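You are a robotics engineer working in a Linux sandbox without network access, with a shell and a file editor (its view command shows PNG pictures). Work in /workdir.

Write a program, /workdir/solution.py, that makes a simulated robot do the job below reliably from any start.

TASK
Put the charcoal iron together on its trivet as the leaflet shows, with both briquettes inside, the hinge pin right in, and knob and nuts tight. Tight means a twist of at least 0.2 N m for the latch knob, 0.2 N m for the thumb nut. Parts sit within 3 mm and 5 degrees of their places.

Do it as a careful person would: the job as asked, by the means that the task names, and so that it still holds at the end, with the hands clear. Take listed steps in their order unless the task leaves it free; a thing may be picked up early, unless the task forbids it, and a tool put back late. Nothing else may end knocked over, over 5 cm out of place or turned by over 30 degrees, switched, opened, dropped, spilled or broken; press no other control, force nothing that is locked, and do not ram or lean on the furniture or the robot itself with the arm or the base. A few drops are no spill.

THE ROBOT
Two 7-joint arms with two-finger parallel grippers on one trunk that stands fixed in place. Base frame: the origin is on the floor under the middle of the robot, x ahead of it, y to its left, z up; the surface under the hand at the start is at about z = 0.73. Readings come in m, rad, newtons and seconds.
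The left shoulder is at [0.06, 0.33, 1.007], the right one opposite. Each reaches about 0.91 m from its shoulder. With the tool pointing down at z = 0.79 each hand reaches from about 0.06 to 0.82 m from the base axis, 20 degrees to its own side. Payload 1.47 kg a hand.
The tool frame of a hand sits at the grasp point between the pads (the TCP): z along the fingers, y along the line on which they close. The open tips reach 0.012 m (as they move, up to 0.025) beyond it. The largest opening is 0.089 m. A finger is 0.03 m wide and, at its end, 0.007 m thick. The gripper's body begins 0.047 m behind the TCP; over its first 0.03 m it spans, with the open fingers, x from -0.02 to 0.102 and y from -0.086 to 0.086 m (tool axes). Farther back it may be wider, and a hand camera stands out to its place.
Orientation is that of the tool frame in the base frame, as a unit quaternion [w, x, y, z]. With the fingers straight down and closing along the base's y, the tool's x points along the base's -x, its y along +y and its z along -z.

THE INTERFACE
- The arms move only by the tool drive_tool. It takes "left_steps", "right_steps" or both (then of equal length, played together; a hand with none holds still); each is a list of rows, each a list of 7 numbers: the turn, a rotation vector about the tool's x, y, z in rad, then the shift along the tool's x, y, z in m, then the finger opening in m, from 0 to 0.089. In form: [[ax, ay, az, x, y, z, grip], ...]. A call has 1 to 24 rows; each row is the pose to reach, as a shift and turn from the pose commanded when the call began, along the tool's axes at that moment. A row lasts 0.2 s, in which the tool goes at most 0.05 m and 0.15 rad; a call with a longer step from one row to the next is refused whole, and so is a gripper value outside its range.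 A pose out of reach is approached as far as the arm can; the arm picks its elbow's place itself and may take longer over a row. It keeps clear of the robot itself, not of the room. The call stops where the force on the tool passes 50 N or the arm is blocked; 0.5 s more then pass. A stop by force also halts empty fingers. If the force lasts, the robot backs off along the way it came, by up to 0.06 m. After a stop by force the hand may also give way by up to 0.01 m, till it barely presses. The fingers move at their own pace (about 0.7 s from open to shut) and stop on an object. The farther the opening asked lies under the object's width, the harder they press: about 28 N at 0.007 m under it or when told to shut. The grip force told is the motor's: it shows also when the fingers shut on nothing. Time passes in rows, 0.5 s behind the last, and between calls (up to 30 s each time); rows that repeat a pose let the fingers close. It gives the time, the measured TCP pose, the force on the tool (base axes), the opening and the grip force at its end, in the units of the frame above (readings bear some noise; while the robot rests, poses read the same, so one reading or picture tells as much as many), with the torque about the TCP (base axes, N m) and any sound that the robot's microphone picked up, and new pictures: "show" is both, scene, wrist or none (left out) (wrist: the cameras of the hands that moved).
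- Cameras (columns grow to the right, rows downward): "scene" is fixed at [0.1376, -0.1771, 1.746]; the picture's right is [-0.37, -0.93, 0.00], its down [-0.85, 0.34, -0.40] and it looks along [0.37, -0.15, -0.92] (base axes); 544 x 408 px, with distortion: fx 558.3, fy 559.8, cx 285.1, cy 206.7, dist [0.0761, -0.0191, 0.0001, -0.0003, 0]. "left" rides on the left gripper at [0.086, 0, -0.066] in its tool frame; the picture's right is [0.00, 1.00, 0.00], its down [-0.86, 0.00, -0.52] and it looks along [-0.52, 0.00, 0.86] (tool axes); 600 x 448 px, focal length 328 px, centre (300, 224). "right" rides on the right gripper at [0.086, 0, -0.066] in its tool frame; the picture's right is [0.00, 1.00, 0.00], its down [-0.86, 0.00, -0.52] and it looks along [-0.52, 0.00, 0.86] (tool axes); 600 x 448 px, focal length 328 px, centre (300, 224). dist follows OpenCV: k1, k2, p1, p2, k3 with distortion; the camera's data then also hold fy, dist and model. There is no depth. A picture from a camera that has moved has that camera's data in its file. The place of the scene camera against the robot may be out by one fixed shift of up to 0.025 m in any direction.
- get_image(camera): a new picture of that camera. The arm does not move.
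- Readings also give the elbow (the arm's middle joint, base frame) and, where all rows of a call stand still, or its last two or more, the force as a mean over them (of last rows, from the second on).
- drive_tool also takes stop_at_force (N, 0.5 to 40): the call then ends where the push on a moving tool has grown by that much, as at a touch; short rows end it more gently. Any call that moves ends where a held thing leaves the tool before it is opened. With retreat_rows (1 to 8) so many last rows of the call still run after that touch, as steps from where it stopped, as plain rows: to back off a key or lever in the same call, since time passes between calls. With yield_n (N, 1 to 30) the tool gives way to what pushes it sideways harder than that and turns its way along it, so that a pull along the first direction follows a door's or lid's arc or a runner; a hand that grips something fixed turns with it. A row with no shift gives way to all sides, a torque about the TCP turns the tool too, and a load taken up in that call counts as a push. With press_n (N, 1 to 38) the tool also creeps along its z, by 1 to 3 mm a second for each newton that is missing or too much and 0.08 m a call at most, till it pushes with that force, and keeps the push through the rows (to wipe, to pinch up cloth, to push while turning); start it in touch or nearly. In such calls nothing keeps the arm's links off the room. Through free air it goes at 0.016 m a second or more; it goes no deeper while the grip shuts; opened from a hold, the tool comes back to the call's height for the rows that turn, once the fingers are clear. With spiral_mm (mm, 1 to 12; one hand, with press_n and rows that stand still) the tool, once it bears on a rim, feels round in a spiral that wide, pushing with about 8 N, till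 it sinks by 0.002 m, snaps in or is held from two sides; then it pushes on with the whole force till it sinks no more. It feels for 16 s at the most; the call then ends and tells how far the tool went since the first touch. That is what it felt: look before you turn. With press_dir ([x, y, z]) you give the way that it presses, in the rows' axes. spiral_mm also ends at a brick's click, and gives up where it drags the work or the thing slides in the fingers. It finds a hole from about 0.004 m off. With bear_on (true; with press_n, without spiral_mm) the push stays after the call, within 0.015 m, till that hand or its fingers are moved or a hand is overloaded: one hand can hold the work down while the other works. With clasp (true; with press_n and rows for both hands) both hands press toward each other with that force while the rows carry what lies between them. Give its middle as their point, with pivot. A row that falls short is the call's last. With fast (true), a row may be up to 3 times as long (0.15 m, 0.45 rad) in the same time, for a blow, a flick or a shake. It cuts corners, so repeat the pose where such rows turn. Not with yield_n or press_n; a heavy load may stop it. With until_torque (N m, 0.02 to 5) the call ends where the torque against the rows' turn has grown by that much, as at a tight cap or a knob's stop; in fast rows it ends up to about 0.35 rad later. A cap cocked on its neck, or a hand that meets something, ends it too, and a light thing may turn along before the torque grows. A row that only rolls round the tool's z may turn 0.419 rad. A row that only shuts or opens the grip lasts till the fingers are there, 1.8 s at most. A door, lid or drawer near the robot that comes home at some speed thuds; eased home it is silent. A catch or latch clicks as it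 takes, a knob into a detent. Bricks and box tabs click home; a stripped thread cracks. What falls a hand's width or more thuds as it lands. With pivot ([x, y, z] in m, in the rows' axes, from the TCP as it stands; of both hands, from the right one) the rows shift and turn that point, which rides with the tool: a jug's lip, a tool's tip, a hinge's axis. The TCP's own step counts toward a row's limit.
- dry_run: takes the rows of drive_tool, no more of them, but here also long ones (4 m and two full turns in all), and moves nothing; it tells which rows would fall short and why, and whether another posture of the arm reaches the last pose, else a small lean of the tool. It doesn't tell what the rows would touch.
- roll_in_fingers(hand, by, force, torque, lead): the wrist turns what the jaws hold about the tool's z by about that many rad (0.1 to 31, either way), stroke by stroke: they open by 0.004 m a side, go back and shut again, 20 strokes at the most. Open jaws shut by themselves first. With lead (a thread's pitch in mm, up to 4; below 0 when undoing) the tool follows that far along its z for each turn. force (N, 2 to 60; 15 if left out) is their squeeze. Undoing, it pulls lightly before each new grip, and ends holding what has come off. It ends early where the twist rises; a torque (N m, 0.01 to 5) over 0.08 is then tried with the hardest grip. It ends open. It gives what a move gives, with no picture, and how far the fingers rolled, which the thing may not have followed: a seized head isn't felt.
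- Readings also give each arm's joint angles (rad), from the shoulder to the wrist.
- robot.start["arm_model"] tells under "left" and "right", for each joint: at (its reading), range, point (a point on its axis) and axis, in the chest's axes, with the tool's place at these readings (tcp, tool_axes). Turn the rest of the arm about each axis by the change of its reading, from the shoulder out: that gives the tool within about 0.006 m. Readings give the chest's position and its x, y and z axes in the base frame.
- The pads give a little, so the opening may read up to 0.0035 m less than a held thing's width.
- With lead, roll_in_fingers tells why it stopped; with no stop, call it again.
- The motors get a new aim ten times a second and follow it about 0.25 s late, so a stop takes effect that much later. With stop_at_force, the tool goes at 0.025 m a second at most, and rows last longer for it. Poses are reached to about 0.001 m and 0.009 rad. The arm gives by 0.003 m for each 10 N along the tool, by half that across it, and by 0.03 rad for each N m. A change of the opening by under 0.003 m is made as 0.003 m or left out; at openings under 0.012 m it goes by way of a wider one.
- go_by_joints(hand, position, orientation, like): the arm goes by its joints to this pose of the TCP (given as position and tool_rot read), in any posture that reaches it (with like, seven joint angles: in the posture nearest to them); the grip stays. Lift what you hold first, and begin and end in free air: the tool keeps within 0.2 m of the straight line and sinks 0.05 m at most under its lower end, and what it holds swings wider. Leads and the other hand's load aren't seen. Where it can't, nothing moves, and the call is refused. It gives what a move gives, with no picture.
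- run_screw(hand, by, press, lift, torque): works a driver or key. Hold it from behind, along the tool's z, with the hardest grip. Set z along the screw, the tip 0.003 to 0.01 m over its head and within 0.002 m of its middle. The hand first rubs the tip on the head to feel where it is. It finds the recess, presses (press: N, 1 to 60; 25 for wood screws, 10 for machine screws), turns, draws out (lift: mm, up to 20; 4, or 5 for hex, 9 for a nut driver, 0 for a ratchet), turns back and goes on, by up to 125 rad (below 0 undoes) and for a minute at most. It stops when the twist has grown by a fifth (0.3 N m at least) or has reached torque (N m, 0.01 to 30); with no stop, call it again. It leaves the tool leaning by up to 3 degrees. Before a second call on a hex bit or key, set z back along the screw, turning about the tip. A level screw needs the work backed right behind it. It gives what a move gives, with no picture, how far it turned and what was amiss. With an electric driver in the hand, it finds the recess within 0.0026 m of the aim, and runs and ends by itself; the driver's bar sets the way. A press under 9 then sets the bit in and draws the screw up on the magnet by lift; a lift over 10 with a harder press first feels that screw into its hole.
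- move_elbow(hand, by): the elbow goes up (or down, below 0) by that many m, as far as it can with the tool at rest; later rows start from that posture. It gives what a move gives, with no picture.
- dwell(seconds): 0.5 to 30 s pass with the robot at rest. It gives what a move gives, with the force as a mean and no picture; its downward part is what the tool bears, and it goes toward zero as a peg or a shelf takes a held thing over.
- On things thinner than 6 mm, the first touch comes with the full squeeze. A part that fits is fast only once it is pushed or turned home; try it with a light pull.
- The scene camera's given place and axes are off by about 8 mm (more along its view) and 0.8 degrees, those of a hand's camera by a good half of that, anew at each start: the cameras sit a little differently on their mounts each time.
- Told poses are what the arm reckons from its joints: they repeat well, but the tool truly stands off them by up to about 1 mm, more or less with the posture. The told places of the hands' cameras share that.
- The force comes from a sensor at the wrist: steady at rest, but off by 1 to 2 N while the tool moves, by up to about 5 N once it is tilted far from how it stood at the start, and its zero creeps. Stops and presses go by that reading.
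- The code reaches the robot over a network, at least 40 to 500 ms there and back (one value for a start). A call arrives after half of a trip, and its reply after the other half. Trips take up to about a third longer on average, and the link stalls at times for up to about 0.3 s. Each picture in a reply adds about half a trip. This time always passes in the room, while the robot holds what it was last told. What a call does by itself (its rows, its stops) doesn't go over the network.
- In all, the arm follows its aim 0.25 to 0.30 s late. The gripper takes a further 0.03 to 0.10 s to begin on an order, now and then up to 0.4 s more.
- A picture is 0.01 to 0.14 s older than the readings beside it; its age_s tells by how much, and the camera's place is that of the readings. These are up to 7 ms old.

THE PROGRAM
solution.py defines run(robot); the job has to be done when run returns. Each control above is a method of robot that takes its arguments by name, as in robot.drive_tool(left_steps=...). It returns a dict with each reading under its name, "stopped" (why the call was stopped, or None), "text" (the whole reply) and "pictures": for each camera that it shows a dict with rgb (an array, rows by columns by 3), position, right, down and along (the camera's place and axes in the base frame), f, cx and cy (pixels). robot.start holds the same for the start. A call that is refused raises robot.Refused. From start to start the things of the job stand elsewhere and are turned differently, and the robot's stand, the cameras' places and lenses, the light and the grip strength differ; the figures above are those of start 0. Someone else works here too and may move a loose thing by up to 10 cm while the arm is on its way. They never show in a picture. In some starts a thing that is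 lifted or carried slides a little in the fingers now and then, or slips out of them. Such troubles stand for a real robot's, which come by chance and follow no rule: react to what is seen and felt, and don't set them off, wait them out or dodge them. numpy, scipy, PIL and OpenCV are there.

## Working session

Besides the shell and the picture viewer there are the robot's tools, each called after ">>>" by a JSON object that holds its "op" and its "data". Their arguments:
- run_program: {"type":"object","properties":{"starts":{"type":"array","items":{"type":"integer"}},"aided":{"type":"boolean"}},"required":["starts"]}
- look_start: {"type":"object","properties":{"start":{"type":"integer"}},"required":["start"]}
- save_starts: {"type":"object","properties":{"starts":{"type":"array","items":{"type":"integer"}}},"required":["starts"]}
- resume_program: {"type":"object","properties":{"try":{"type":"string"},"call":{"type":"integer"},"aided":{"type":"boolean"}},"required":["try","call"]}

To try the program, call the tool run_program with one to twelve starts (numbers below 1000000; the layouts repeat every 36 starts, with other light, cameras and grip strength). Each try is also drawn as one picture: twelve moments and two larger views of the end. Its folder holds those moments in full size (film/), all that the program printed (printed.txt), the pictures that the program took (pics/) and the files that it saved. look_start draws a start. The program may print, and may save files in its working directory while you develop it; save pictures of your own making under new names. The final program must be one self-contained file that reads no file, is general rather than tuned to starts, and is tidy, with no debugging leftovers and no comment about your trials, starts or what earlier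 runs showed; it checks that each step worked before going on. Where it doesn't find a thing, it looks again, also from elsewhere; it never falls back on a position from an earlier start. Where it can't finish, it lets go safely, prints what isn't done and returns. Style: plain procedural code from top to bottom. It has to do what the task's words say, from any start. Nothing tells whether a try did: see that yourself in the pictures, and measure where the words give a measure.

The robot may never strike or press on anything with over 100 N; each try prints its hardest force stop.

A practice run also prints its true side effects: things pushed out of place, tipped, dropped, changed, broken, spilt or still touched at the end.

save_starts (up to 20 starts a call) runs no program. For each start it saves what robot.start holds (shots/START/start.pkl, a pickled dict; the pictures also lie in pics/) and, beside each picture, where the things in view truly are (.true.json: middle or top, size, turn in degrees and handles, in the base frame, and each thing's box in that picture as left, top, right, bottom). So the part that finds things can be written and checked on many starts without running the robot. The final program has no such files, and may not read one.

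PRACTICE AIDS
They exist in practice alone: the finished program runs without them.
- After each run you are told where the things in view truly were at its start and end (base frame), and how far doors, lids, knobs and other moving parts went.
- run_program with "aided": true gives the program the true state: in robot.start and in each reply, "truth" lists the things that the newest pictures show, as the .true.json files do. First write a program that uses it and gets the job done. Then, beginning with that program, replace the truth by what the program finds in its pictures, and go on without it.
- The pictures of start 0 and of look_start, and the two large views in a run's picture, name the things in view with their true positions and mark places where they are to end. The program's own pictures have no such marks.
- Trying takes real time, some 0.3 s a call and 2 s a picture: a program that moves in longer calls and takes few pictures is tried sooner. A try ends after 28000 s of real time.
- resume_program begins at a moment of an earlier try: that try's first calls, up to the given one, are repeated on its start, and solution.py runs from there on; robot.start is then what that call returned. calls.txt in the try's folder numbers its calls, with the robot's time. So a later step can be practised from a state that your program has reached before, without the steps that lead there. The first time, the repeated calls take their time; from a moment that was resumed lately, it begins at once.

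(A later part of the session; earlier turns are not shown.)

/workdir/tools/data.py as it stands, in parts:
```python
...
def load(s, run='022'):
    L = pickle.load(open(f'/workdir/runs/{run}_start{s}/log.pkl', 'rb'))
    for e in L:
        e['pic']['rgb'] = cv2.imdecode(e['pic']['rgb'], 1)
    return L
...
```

```bash
cd /workdir && grep -m1 "leant" runs/025_start4/moves.txt | cut -c110-; ls runs/025_start4/film | tr '\n' ' '; python3 - <<'EOF'
import cv2, numpy as np
ims=[cv2.imread(f'/workdir/runs/025_start{s}/film.png')[600:1000,40:600] for s in (0,4,9)]
cv2.imwrite('/workdir/tmp/m.png', np.hstack(ims))
import pickle
m=pickle.load(open('/workdir/shots/0/start.pkl','rb'))['arm_model']['right']
print({k:np.round(v,3).tolist() for k,v in m.items() if k in ('range','at')})
EOF
grep -A8 -m1 "isn't where" runs/025_start6/trace.txt | cut -c1-150; grep -B3 -m1 "isn't where" runs/025_start6/trace.txt | cut -c1-150; sed -n 1,25p dev/kin.py
```

```text
0.04] w29.9 0.0 the right forearm leant on something, up to 21 N|stops so far: 1|stopped in row 5 (right hand): the arm was blocked; the commanded pose is now the measured one
00_0s.png 01_25s.png 02_51s.png 03_100s.png 04_128s.png 05_160s.png 06_204s.png 07_254s.png 08_318s.png 09_436s.png 10_545s.png 11_665s.png {'at': [-0.905, -0.916, 0.345, 2.583, 0.273, 1.45, 2.417], 'range': [[-3.054, 3.054], [-2.025, 2.059], [-3.054, 3.054], [-0.052, 3.159], [-3.054, 3.054], [-1.658, 3.107], [-3.054, 3.054]]}
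  75   156 sight SETBACK it isn't where it was
  75   156 plan_grip -> briquette tool [ 312.9 -177.2  774.2] y224.7 t0.0 hold [ 0.   0.  45.4] lean 0.0 side -0.0
  78   160 sight -> [ 312.9 -176.   731.4] y14.3 t1.9 s0.98 err [0.2 2.5 1.4] dy0.3 truetilt 0
  81   164 sight -> [ 313.  -176.7  729.1] y14.3 t0.0 s0.88 err [ 0.   1.3 -0.9] dy0.3 truetilt 0
  83   168 sight -> [ 312.7 -177.2  729.1] y14.3 t1.7 s0.81 err [ 0.1  1.1 -0.9] dy0.3 truetilt 0
  87   176 pick_up -> w34.4 hold [-0.2  0.  45. ] lean 0.0 side 0.0
  88   177 measure_hold -> [-1.9  0.  47. ] lean -1.2 side -0.1 s0.89 err [-0.7  0.3 -2.7] dy0.2 truetilt 0
  93   186 measure_hold -> [-1.9  0.1 47. ] lean -1.2 side -0.0 s0.48 err [-0.   1.5 -2.2] dy0.0 truetilt 3
  93   186 sight_iron -> body [ 460.4 -204.   746. ] y-89.9 t0.0 s1.21 err [ 0.5  1.5 -0.5] dy0.1 truetilt 0
  67   142 plan_grip -> briquette tool [320.5 -41.  774.5] y208.9 t0.0 hold [ 0.  -0.  45.4] lean 0.0 side -0.0
  70   148 sight -> [320.3 -40.6 729.2] y58.8 t0.0 s0.86 err [ 0.3  1.4 -0.8] dy0.8 truetilt 0
  73   151 sight -> [320.3 -40.8 729.1] y58.9 t0.0 s0.78 err [ 0.3  1.2 -0.9] dy0.9 truetilt 0
  75   156 sight SETBACK it isn't where it was

def fk(h, q):
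    m = S['model'][h]
    R, p = np.eye(3), np.zeros(3)
    pts, axes = [], []
    for a, c, d in zip(np.array(m['axis']), np.array(m['point']), np.asarray(q) - m['at']):
        pts.append(R @ c + p); axes.append(R @ a)
        Q = Rot.from_rotvec(a / np.linalg.norm(a) * d).as_matrix()
        p = p + R @ (c - Q @ c); R = R @ Q
    o = S['chest']
    return R @ m['tcp'] + p + o, R @ np.array(m['tool_axes']).T, np.array(pts) + o, np.array(axes)

def ik(h, p, R, q0):
    lim = np.array(S['model'][h]['range'])
    q = np.array(q0, float)
    for _ in range(120):
        t, T, pts, axes = fk(h, q)
        e = np.r_[p - t, 0.3 * Rot.from_matrix(R @ T.T).as_rotvec()]
        J = np.vstack([np.cross(axes, t - pts).T, 0.3 * axes.T])
        Ji = J.T @ np.linalg.inv(J @ J.T + 4e-4 * np.eye(6))
        pull = np.array([0, 0, -q[2], 0, -q[4], 0, 0]) * 0.2
        dq = Ji @ e + (np.eye(7) - np.linalg.pinv(J) @ J) @ pull
        q = np.clip(q + dq * min(1, 0.3 / (abs(dq).max() + 1e-9)), lim[:, 0] + 0.05, lim[:, 1] - 0.05)
        if np.linalg.norm(e) < 2e-4 and abs(dq).max() < 2e-3: break
    return q, np.linalg.norm(e)
```

View /workdir/tmp/m.png

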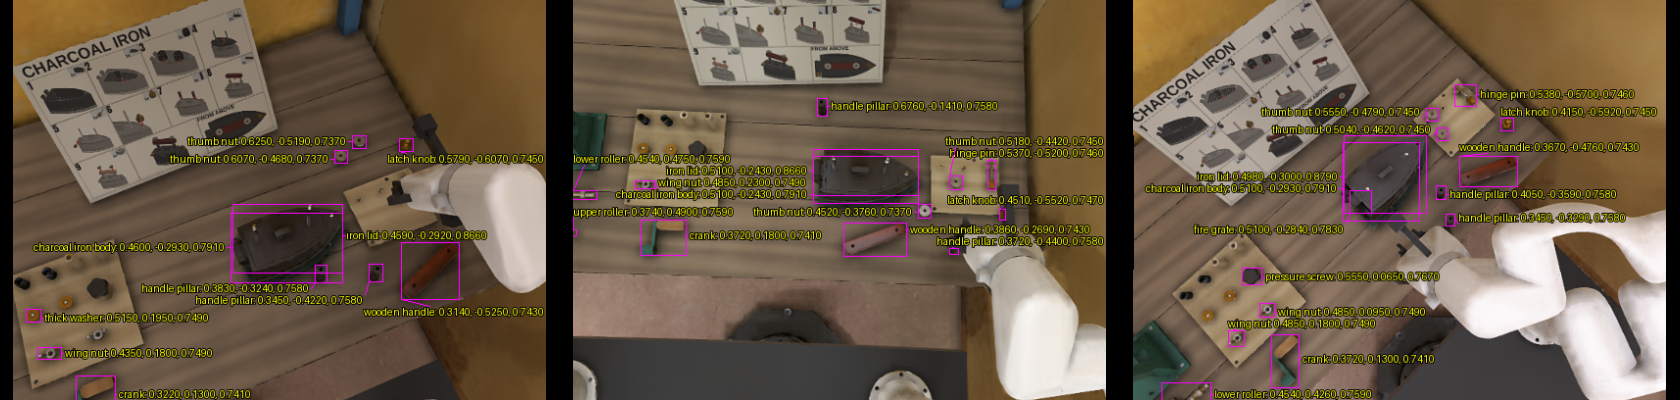

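```bash
cd /workdir && ls -la . src dev tools && wc -l src/*.py
```

```text
.:
total 116
drwxr-xr-x 10 agent agent  4096 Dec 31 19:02 .
drwxr-xr-x 22 root  root   4096 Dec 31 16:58 ..
drwxr-xr-x  2 agent agent  4096 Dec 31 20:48 dev
drwxr-xr-x  2 agent agent  4096 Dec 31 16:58 pics
drwxr-xr-x 48 agent agent  4096 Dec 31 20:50 runs
drwxr-xr-x 14 agent agent  4096 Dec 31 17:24 shots
-rw-r--r--  1 agent agent 69213 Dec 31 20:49 solution.py
drwxr-xr-x  2 agent agent  4096 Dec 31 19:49 src
drwxr-xr-x  3 agent agent  4096 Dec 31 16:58 start0
drwxr-xr-x  2 agent agent  4096 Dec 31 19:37 tmp
drwxr-xr-x  2 agent agent  4096 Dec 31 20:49 tools

dev:
total 120
drwxr-xr-x  2 agent agent 4096 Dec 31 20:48 .
drwxr-xr-x 10 agent agent 4096 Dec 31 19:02 ..
-rw-r--r--  1 agent agent 2866 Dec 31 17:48 a1.py
-rw-r--r--  1 agent agent 2022 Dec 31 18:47 a10.py
-rw-r--r--  1 agent agent  976 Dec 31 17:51 a2.py
-rw-r--r--  1 agent agent  886 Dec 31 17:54 a3.py
-rw-r--r--  1 agent agent 1509 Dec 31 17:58 a4.py
-rw-r--r--  1 agent agent  737 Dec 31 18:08 a5.py
-rw-r--r--  1 agent agent 1257 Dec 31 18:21 a6.py
-rw-r--r--  1 agent agent 1422 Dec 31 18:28 a7.py
-rw-r--r--  1 agent agent 1505 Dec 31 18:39 a8.py
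-rw-r--r--  1 agent agent  690 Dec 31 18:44 a9.py
-rw-r--r--  1 agent agent 1821 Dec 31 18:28 ah.py
-rw-r--r--  1 agent agent 2352 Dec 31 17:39 base.py
-rw-r--r--  1 agent agent 1547 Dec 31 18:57 c1.py
-rw-r--r--  1 agent agent 1497 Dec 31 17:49 dbg.py
-rw-r--r--  1 agent agent  607 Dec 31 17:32 e1.py
-rw-r--r--  1 agent agent 1864 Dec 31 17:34 e2.py
-rw-r--r--  1 agent agent 2764 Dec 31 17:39 e3.py
-rw-r--r--  1 agent agent 1001 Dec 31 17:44 e4.py
-rw-r--r--  1 agent agent 1100 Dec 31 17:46 e5.py
-rw-r--r--  1 agent agent 1811 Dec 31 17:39 kin.py
-rw-r--r--  1 agent agent 6521 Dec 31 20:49 log.py
-rw-r--r--  1 agent agent 6711 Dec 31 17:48 motion.py
-rw-r--r--  1 agent agent 5059 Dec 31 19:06 shapes0.py
-rw-r--r--  1 agent agent 1309 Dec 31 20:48 undo.py
-rw-r--r--  1 agent agent  981 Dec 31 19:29 w1.py

src:
total 92
drwxr-xr-x  2 agent agent  4096 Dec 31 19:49 .
drwxr-xr-x 10 agent agent  4096 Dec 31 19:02 ..
-rw-r--r--  1 agent agent  5125 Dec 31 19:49 1_geometry.py
-rw-r--r--  1 agent agent  4303 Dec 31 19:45 2_shapes.py
-rw-r--r--  1 agent agent  9877 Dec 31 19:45 3_vision.py
-rw-r--r--  1 agent agent  4359 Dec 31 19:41 4_search.py
-rw-r--r--  1 agent agent  5249 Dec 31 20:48 5_motion.py
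-rw-r--r--  1 agent agent  6440 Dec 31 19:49 6_finding.py
-rw-r--r--  1 agent agent  7025 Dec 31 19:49 7_paths.py
-rw-r--r--  1 agent agent  8810 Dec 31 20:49 8_grips.py
-rw-r--r--  1 agent agent 10195 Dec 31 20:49 9_job.py

tools:
total 60
drwxr-xr-x  2 agent agent 4096 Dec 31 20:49 .
drwxr-xr-x 10 agent agent 4096 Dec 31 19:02 ..
-rw-r--r--  1 agent agent  260 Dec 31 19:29 build.py
-rw-r--r--  1 agent agent 5957 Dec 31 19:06 bundle.py
-rw-r--r--  1 agent agent 2728 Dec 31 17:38 calib.py
-rw-r--r--  1 agent agent  991 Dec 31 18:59 data.py
-rw-r--r--  1 agent agent 2866 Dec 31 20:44 env.py
-rw-r--r--  1 agent agent  809 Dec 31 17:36 mont.py
-rw-r--r--  1 agent agent 1035 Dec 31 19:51 plans.py
-rw-r--r--  1 agent agent 1732 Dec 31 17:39 rv.py
-rw-r--r--  1 agent agent  178 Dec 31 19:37 st.sh
-rw-r--r--  1 agent agent 1181 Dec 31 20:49 stock.py
-rw-r--r--  1 agent agent  470 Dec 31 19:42 stockerr.py
-rw-r--r--  1 agent agent  446 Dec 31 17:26 truths.py
  135 src/1_geometry.py
   69 src/2_shapes.py
  174 src/3_vision.py
   73 src/4_search.py
  140 src/5_motion.py
  138 src/6_finding.py
  154 src/7_paths.py
  177 src/8_grips.py
  246 src/9_job.py
 1306 total
```

```bash
cd /workdir && cat src/1_geometry.py src/2_shapes.py src/3_vision.py
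```

```text
"""Puts the charcoal iron together with the right arm and its hand camera.

Lengths are in mm and angles in degrees; a pose is a 4 x 4 matrix.
"""
import functools
import itertools

import cv2
import numpy as np
from scipy.spatial.transform import Rotation

STATE = {}
UP = np.array([0.0, 0.0, 1.0])


# ------------------------------------------------------------------ geometry

def pose_of(position=(0, 0, 0), turn=(0, 0, 0)):
    pose = np.eye(4)
    pose[:3, :3] = Rotation.from_rotvec(np.radians(turn)).as_matrix()
    pose[:3, 3] = position
    return pose


def moved(x=0.0, y=0.0, z=0.0):
    return pose_of((x, y, z))


def turned(x=0.0, y=0.0, z=0.0):
    return pose_of(turn=(x, y, z))


def inverse(pose):
    return np.linalg.inv(pose)


def apply(pose, points):
    return np.asarray(points, float) @ pose[:3, :3].T + pose[:3, 3]


def turn_of(pose):
    return np.degrees(Rotation.from_matrix(pose[:3, :3]).as_rotvec())


def length(vectors):
    return np.linalg.norm(vectors, axis=-1)


def unit(vectors):
    return vectors / (length(vectors)[..., None] + 1e-12)


def heading(vector):
    return np.degrees(np.arctan2(vector[1], vector[0]))


def wrap(angle, period=360.0):
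    return (angle + period / 2) % period - period / 2


def tilt_of(pose):
    return np.degrees(np.arccos(np.clip(pose[2, 2], -1, 1)))


# ------------------------------------------------------------------ shapes

def ring(radius, z, corners=16, x=0.0):
    angles = (np.arange(corners) + 0.5) * 2 * np.pi / corners
    return np.c_[x + radius * np.cos(angles), radius * np.sin(angles), np.full(corners, float(z))]


def lathe(profile, corners=16, x=0.0):
    return np.array([ring(radius, z, corners, x) for radius, z in profile])


def outline(stations, z):
    """A convex outline, symmetric about x, from (x, half width) pairs."""
    side = [(x, -half, z) for x, half in stations]
    return np.array(side + [(x, -y, z) for x, y, _ in side[::-1] if y], float)


def block(xs, ys, zs):
    return np.array([[(xs[0], ys[0], z), (xs[1], ys[0], z), (xs[1], ys[1], z), (xs[0], ys[1], z)] for z in zs], float)


def shape_of(lofts, spacing):
    """Edge samples and convex pieces of a thing given as stacks of rings; a lone ring is a mark on a face."""
    edges, pieces = [], []
    for rings in lofts:
        rings = np.array(rings, float, ndmin=3)
        onward = np.roll(rings, -1, axis=1)
        axis = unit(np.cross(rings[0], onward[0]).sum(axis=0))
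        sides = unit(np.cross(onward[1:] - rings[:-1], rings[1:] - onward[:-1]))
        cap = np.broadcast_to(axis, rings[:1].shape)
        faces = np.concatenate([-cap, sides, cap])
        edges.append(np.stack([rings, onward, faces[:-1], faces[1:]], axis=2).reshape(-1, 4, 3))
        edges.append(np.stack([rings[:-1], rings[1:], np.roll(sides, 1, axis=1), sides], axis=2).reshape(-1, 4, 3))
        for low, high, normals in zip(rings[:-1], rings[1:], sides):
            if (high[0] - low[0]) @ axis > 0.1:
                normals, anchors = np.vstack([normals, -axis, axis]), np.vstack([low, low[0], high[0]])
                pieces.append((np.c_[normals, -(normals * anchors).sum(axis=1)], np.vstack([low, high])))
    first, last, one, other = np.concatenate(edges).transpose(1, 0, 2)
    counts = np.round(length(last - first) / spacing + 0.3).astype(int)
    owner = np.repeat(np.arange(len(counts)), counts)
    share = np.concatenate([(np.arange(count) + 0.5) / count for count in counts if count])
    return dict(points=first[owner] + share[:, None] * (last - first)[owner], tangents=unit(last - first)[owner],
                one=one[owner], other=other[owner], corners=[corners for _, corners in pieces],
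                planes=np.vstack([planes for planes, _ in pieces]),
                starts=np.cumsum([0] + [len(planes) for planes, _ in pieces[:-1]]))


def hidden(shape, points, eye):
    """Which of the points the shape hides from the eye, all in the shape's frame."""
    normals, offsets = shape['planes'][:, :3], shape['planes'][:, 3]
    outside = points @ normals.T + offsets + 0.15
    rate = unit(eye - points) @ normals.T
    crossing = -outside / np.where(abs(rate) < 1e-9, 1e-9, rate)
    enter = np.maximum.reduceat(np.where(rate <= -1e-9, crossing, 0.0), shape['starts'], axis=1)
    leave = np.minimum.reduceat(np.where(rate > -1e-9, crossing, 1e9), shape['starts'], axis=1)
    return (np.maximum(enter, 0) < leave).any(axis=1)


def visible_edges(shape, eye):
    """Indices of the samples on outlines and creases that an eye in the shape's frame sees."""
    sight = eye - shape['points']
    one, other = (sight * shape['one']).sum(axis=1) > 0, (sight * shape['other']).sum(axis=1) > 0
    crease = (shape['one'] * shape['other']).sum(axis=1) < 0.7
    found = np.flatnonzero((one != other) | (one & crease))
    return found[~hidden(shape, shape['points'][found], eye)]


def distance_to(shape, points):
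    """Roughly how far the points lie outside the shape, in its frame."""
    outside = points @ shape['planes'][:, :3].T + shape['planes'][:, 3]
    return np.maximum.reduceat(outside, shape['starts'], axis=1).min(axis=1)


# ------------------------------------------------------------------ the parts and the hand

SOLE = [(0, 44.9), (30, 47.7), (60, 48.2), (92, 46.0), (120, 40.1), (146, 30.6), (170, 18.0), (195, 0)]
MOUTH = [(5, 40.3), (30.3, 42.7), (59.9, 43.2), (91.3, 41.0), (118.6, 35.3), (144, 26.0), (163.1, 16.0)]
GRATE = [(-74, 39.0), (-35, 41.6), (-10, 40.9), (15, 38.7), (42, 32.1), (60, 25.4), (74.4, 18.3)]
SLOTS = [(-63.7, 32.8), (-51.7, 33.8), (-39.7, 33.8), (-27.7, 33.8), (16.3, 30.8), (28.3, 27.8), (40.3, 24.8), (52.3, 20.8)]
RIM, STUD_X, STUD_TOP, HINGE_X, HINGE_Z = 72.0, 171.0, 88.5, -11.0, 75.3
ROD_XS, ROD_TOP, LID_TOP = (25.0, 125.0), 105.5, 11.0


def barrel(radius, ys, z):
    return apply(moved(HINGE_X, 0, z) @ turned(x=-90), lathe([(radius, y) for y in ys]))


def handle_section(x, scale):
    quarters = [(7.9 * a + 6.2 * np.cos(angle), 6.8 * b + 6.2 * np.sin(angle))
                for k, (a, b) in enumerate(((1, 1), (-1, 1), (-1, -1), (1, -1))) for angle in np.radians(90 * k + np.arange(0, 91, 30))]
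    return [(x, scale * y, 13 + scale * z) for y, z in quarters]


FINGER = [block((-14.6, 14.6), (0, 2.15), (-37, 0)), block((-15.7, 15.7), (2.15, 7), (-37, -1)),
          block((-7.9, 7.9), (7, 13.8), (-45, -10.3))]
PAD = [block((-16, 16), (0.6, 7.4), (-37, 0.3)), block((-8, 8), (7, 14.3), (-45, -10))]
LINK = np.vstack([block((-19, 19), (3, 44), [-78]), block((-19, 19), (3, 21), [-38])])
SHAPES = {
    'body': shape_of([[outline(SOLE, 0.5), outline(SOLE, RIM)], outline(MOUTH, RIM), lathe([(2.85, RIM), (2.85, STUD_TOP)], 12, STUD_X),
                      barrel(8.45, (13.4, 22), HINGE_Z), barrel(8.45, (-22, -13.4), HINGE_Z),
                      *[barrel(3.4, [y], HINGE_Z) for y in (-22, -13.4, 13.4, 22)]], 4),
    'grate': shape_of([[outline(GRATE, 5.4), outline(GRATE, 10.6)], block((-19, 5.7), (-2.5, 2.5), (10.6, 46.7)),
                       *[block((x - 2.6, x + 2.6), (-half, half), [10.6]) for x, half in SLOTS]], 4),
    'briquette': shape_of([lathe([(19.6, 0), (19.6, 36)], 6), ring(4.7, 0, 12), ring(4.7, 36, 12)], 2.5),
    'lid': shape_of([[outline(SOLE, 6.4), outline(SOLE, 10)], ring(3.25, 10.2, 12, STUD_X), barrel(8.4, (-12.6, 12.6), 9.1),
                     block((59.6, 92.2), (-5.7, 5.7), (10, 29)), *[lathe([(2.8, 10), (2.8, 105)], 12, x) for x in ROD_XS]], 4),
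    'pin': shape_of([apply(turned(y=90), lathe([(8.7, -17.4), (8.7, 0)], 6)),
                     apply(turned(y=90), lathe([(2.45, 0), (2.45, 41.8), (0.5, 47.3)], 12))], 1.5),
    'knob': shape_of([lathe([(13.4, 5.6), (13.4, 15)], 6), lathe([(8.9, 0), (8.9, 4)]),
                      lathe([(7.8, 16), (5.8, 20), (3.7, 22), (6.1, 25.4), (4.8, 29.3)])], 1.5),
    'pillar': shape_of([lathe([(9.5, 0), (9.5, 4.3), (6.6, 8.2), (8.2, 28), (6.6, 47.8), (9.5, 51.7), (9.5, 56)]),
                        ring(3.25, 0, 12), ring(3.25, 56, 12)], 2),
    'handle': shape_of([[handle_section(x, scale) for x, scale in ((-66.8, 0.85), (-62.4, 1), (62.4, 1), (66.8, 0.85))],
                        *[ring(3.4, z, 12, x) for x in (-50, 50) for z in (0, 26)]], 2.5),
    'nut': shape_of([lathe([(13.1, 4.4), (13.1, 12.8)], 24), lathe([(8.5, 0), (8.5, 3)], 12), ring(3.4, 0, 12), ring(3.4, 14, 12)], 1.5),
    'board': shape_of([block((-65, 65), (-75, 75), (0, 8)), block((35.8, 45.8), (-71.4, -41), (8, 13)),
                       *[lathe([(2.3, 8), (2.3, 22)], 8, 34.5) + (0, y, 0) for y in (3.5, 55)],
                       *[ring(3.5, 8, 8, x) + (0, y, 0) for x, y in ((-57.4, 66.6), (56.6, -20.2))]], 3),
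    'trivet': shape_of([[outline([(1.16 * x - 12, half + 9) for x, half in SOLE], z) for z in (-17, 4)]], 6),
    'finger': shape_of(FINGER, 2),
}
GIVEN_MOUNT = moved(86, 0, -66) @ turned(y=-31.12) @ turned(z=90)


def finger_reach(width):
    """How far the finger tips stand beyond the TCP at this opening."""
    return np.sqrt(55 ** 2 - (width / 2 - 9) ** 2) - 30


def finger_poses(width):
    return [turned(z=side) @ moved(0, width / 2, finger_reach(width)) for side in (0, 180)]


def hand_shape(width, pieces=(*PAD, LINK)):
    """What of the hand may stand in its own camera's way."""
    return shape_of([apply(pose, rings) for pose in finger_poses(width) for rings in pieces], 8)


def middle_of(name, pose):
    return apply(pose, SHAPES[name]['points'].mean(axis=0))


# ------------------------------------------------------------------ fitting shapes to pictures

def view_of(picture, tool, width):
    """A picture with its edge strengths, in units of its grain."""
    rgb, lens = picture['rgb'], np.array([[picture['f'], 0, picture['cx'] - 0.5],
                                          [0, picture.get('fy', picture['f']), picture['cy'] - 0.5], [0, 0, 1]])
    if picture.get('dist') is not None:
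        rgb = cv2.undistort(rgb, lens, np.array(picture['dist'], float))
    level = np.sqrt(rgb.astype(np.float32) + 10)
    channels = level @ np.float32([[0.33, 1.0, -0.5], [0.34, 0.0, 1.0], [0.33, -1.0, -0.5]])
    channels = np.dstack([cv2.GaussianBlur(channels[..., k], (0, 0), blur) for k, blur in enumerate((0.7, 1.1, 1.1))])
    across, down = (cv2.Scharr(channels, cv2.CV_32F, dx, 1 - dx) for dx in (1, 0))
    grain = np.maximum(np.median(np.hypot(across, down).reshape(-1, 3), axis=0), 0.6)
    grain = np.maximum(grain, 0.8 * grain[0])
    across, down = across / grain, down / grain
    tensor = np.dstack([(across ** 2).sum(axis=2), (across * down).sum(axis=2), (down ** 2).sum(axis=2)])
    return dict(rgb=rgb, lens=lens, tensor=tensor, tool=tool, width=width, hand=hand_shape(width))


def pixels_of(view, points):
    """Where points in the camera's frame show."""
    scaled = points @ view['lens'].T
    return scaled[..., :2] / np.maximum(scaled[..., 2:], 1e-3)


def in_frame(view, pixels, border=4):
    return ((pixels > border) & (pixels < np.array(view['rgb'].shape[1::-1]) - border)).all(axis=-1)


def sighted(shape, view, pose):
    """The edge samples in sight of a shape posed in the camera's frame, with their pixels and normals."""
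    found = visible_edges(shape, inverse(pose)[:3, 3])
    points = apply(pose, shape['points'][found])
    pixels = pixels_of(view, points)
    along = pixels_of(view, points + 0.1 * shape['tangents'][found] @ pose[:3, :3].T) - pixels
    keep = in_frame(view, pixels) & (points[:, 2] > 20) & (length(along) * points[:, 2] > 0.03 * view['lens'][0, 0])
    keep &= ~hidden(view['hand'], apply(STATE['mount'], points), STATE['mount'][:3, 3])
    for other, pose in view.get('blockers', ()):
        if other is not shape:
            relative = inverse(pose) @ view['tool'] @ STATE['mount']
            keep &= ~hidden(other, apply(relative, points), relative[:3, 3])
    return found[keep], pixels[keep], unit(along[keep])[:, ::-1] * (1, -1)


def edge_profiles(view, pixels, normals, steps):
    """How much like an edge of the right direction the picture is, from 0 to 1, at steps along each normal."""
    spots = (pixels[:, None] + steps[:, None] * normals[:, None]).astype(np.float32)
    xx, xy, yy = cv2.remap(view['tensor'], spots, None, cv2.INTER_CUBIC).transpose(2, 0, 1)
    across = xx * normals[:, :1] ** 2 + 2 * xy * normals[:, :1] * normals[:, 1:] + yy * normals[:, 1:] ** 2
    strength = np.sqrt(np.maximum(across - 3 * (xx + yy - across), 0))
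    return strength ** 2 / (strength ** 2 + 3 * strength + 6)


def align(pairs, placing, spread, sweeps=(1.0, 0.4), rounds=4):
    """Fit (shape, view) pairs to their pictures.

    placing(values) gives each pair's pose in its camera; spread is how far each value may be off.
    """
    spread, random = np.array(spread, float), np.random.default_rng(0)
    values = np.zeros(len(spread))
    for stage, sweep in enumerate((*sweeps, *[0] * rounds)):
        poses = placing(values * spread)
        nudged = [placing((values + 1e-3 * step) * spread) for step in np.eye(len(spread))]
        sights, slopes = [], []
        for k, (shape, view) in enumerate(pairs):
            found, pixels, normals = sighted(shape, view, poses[k])
            sights.append((view, pixels, normals))
            slopes.append(np.stack([((pixels_of(view, apply(other[k], shape['points'][found])) - pixels) * normals).sum(axis=1)
                                    for other in nudged], axis=1) / 1e-3)
        slopes = np.vstack(slopes)
        if len(slopes) < 8:
            break
        wander = sweep * np.median(length(slopes))
        span = min(round(4 + 4 * wander), 60)
        steps = np.arange(-2 * span, 2 * span + 1) / 2
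        profiles = np.vstack([edge_profiles(*sight, steps) for sight in sights if len(sight[1])]).astype(np.float32)
        if sweep:
            values = values + best_shift(profiles, slopes, values, sweep, wander, random)
            continue
        offsets, weights = nearest_edges(profiles, steps, 1.5 if stage == len(sweeps) else 1.0)
        change = np.zeros(len(spread))
        for _ in range(4):
            trust = weights / (1 + ((offsets - slopes @ change) / 0.6) ** 2) / (1 + len(slopes) / 200)
            change = np.linalg.solve(slopes.T * trust @ slopes + 0.1 * np.eye(len(spread)), slopes.T @ (trust * offsets) - 0.1 * values)
        values = values + change
    return values * spread


def best_shift(profiles, slopes, values, sweep, wander, random):
    """The change of the values that lays the most samples on edges, by ever finer random search."""
    rows = random.permutation(len(slopes))[:300]
    profiles = profiles[rows] - 0.7 * cv2.blur(profiles[rows], (25, 1))
    best, middle = np.zeros((1, len(values))), profiles.shape[1] // 2
    for share in (1.0, 0.35, 0.12):
        smooth = cv2.GaussianBlur(profiles, (0, 0), max(0.5 * share * wander, 1.0), sigmaY=0.01)
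        tries = np.vstack([best, best[random.integers(len(best), size=2500)] + share * sweep * random.normal(size=(2500, len(values)))])
        cells = np.clip(np.rint(2 * tries @ slopes[rows].T).astype(int) + middle, 0, 2 * middle)
        scores = smooth[np.arange(len(rows)), cells].mean(axis=1) - 0.002 * ((values + tries) ** 2).sum(axis=1)
        best = tries[np.argsort(-scores)[:25]]
    return best[0]


def nearest_edges(profiles, steps, tolerance):
    before, here, after = profiles[:, :-2], profiles[:, 1:-1], profiles[:, 2:]
    peaks = np.where((here >= before) & (here > after), here, 0)
    pick = np.arange(len(profiles)), (peaks * np.exp(-0.25 * (steps[1:-1] / tolerance) ** 2)).argmax(axis=1)
    bend = np.minimum(before[pick] - 2 * here[pick] + after[pick], -1e-6)
    return steps[1:-1][pick[1]] + np.clip(0.25 * (before[pick] - after[pick]) / bend, -0.25, 0.25), peaks[pick]


def in_camera(view, pose):
    return inverse(view['tool'] @ STATE['mount']) @ pose


def fit(name, pose, views, spread, about=np.eye(4), **options):
    """Refine a part's pose in the room; spread is its doubt along and round the axes of the frame about."""
    pivot = moved(*middle_of(name, pose)) @ pose_of(turn=turn_of(about))
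    cameras, rest = [in_camera(view, pivot) for view in views], inverse(pivot) @ pose
    values = align([(SHAPES[name], view) for view in views],
                   lambda values: cameras @ pose_of(values[:3], values[3:]) @ rest, spread, **options)
    return pivot @ pose_of(values[:3], values[3:]) @ rest


def support(name, pose, views):
    """How well the pictures bear out a part's edges, in their worse half plus in their worst direction."""
    total, count = np.zeros((2, len(SHAPES[name]['points'])))
    steps, worst = np.arange(-8, 9) / 2, 0.0
    for view in views:
        found, pixels, normals = sighted(SHAPES[name], view, in_camera(view, pose))
        if len(found):
            offsets, weights = nearest_edges(edge_profiles(view, pixels, normals, steps), steps, 1.0)
            borne = weights * np.exp(-offsets ** 2)
            total[found] += borne
            count[found] += 1
            shares = np.linalg.solve(normals.T @ normals + 0.1 * np.eye(2), normals.T * borne @ normals)
            worst += len(found) * np.linalg.eigvals(shares).real.min()
    if count.sum() < 20:
        return 0.0
    borne = np.sort(np.repeat(total / np.maximum(count, 1), count.astype(int)))
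    return borne[:len(borne) // 2].mean() + worst / count.sum()


def colour_suits(name, pose, views):
    """Whether brass parts look yellow against the table and the others don't, and cast ones look dark."""
    corners, seen = SHAPES[name]['corners'][0], []
    for view in views:
        points = apply(in_camera(view, pose), (corners + corners.mean(axis=0)) / 2)
        pixels = pixels_of(view, points)
        keep = in_frame(view, pixels) & ~hidden(view['hand'], apply(STATE['mount'], points), STATE['mount'][:3, 3])
        seen += [view['rgb'][row, column] for column, row in pixels[keep].astype(int)]
    if not seen:
        return False
    _, green, blue = np.log((np.array(seen) + 5.0) / (STATE['table colour'] + 5)).T
    dark = name not in ('pillar', 'briquette') or np.median(green) < -0.2
    return dark and (np.median(green - blue) > 0.55) == (name in ('knob', 'pin'))


def calibrate_mount(views, things=(), sweeps=(1, 0.4, 0.15)):
    """Find where the camera truly sits on the hand, from the fingers at several openings and things seen from several sides."""
    fingers = [(dict(view, hand=hand_shape(view['width'], [LINK]), blockers=()), pose) for view in views for pose in finger_poses(view['width'])]
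    pairs = [(SHAPES['finger'], view) for view, _ in fingers] + [(SHAPES[thing['name']], view) for thing in things for view in views]
    hands, first = inverse([view['tool'] for view in views]), STATE['mount']

    def placing(values):
        changes = [pose_of(six[:3], six[3:]) for six in values.reshape(-1, 6)]
        seen = [hands @ thing['pose'] @ change for thing, change in zip(things, changes[1:])]
        return inverse(first @ changes[0]) @ np.concatenate([[pose for _, pose in fingers], *seen])

    values = align(pairs, placing, [3, 3, 4, 0.3, 0.3, 0.3] + [2, 2, 2, 0.01, 0.01, 0.5] * len(things), sweeps, rounds=8)
    STATE['mount'] = first @ pose_of(values[:3], values[3:6])
    for thing, six in zip(things, values.reshape(-1, 6)[1:]):
        thing['pose'] = thing['pose'] @ pose_of(six[:3], six[3:])
```

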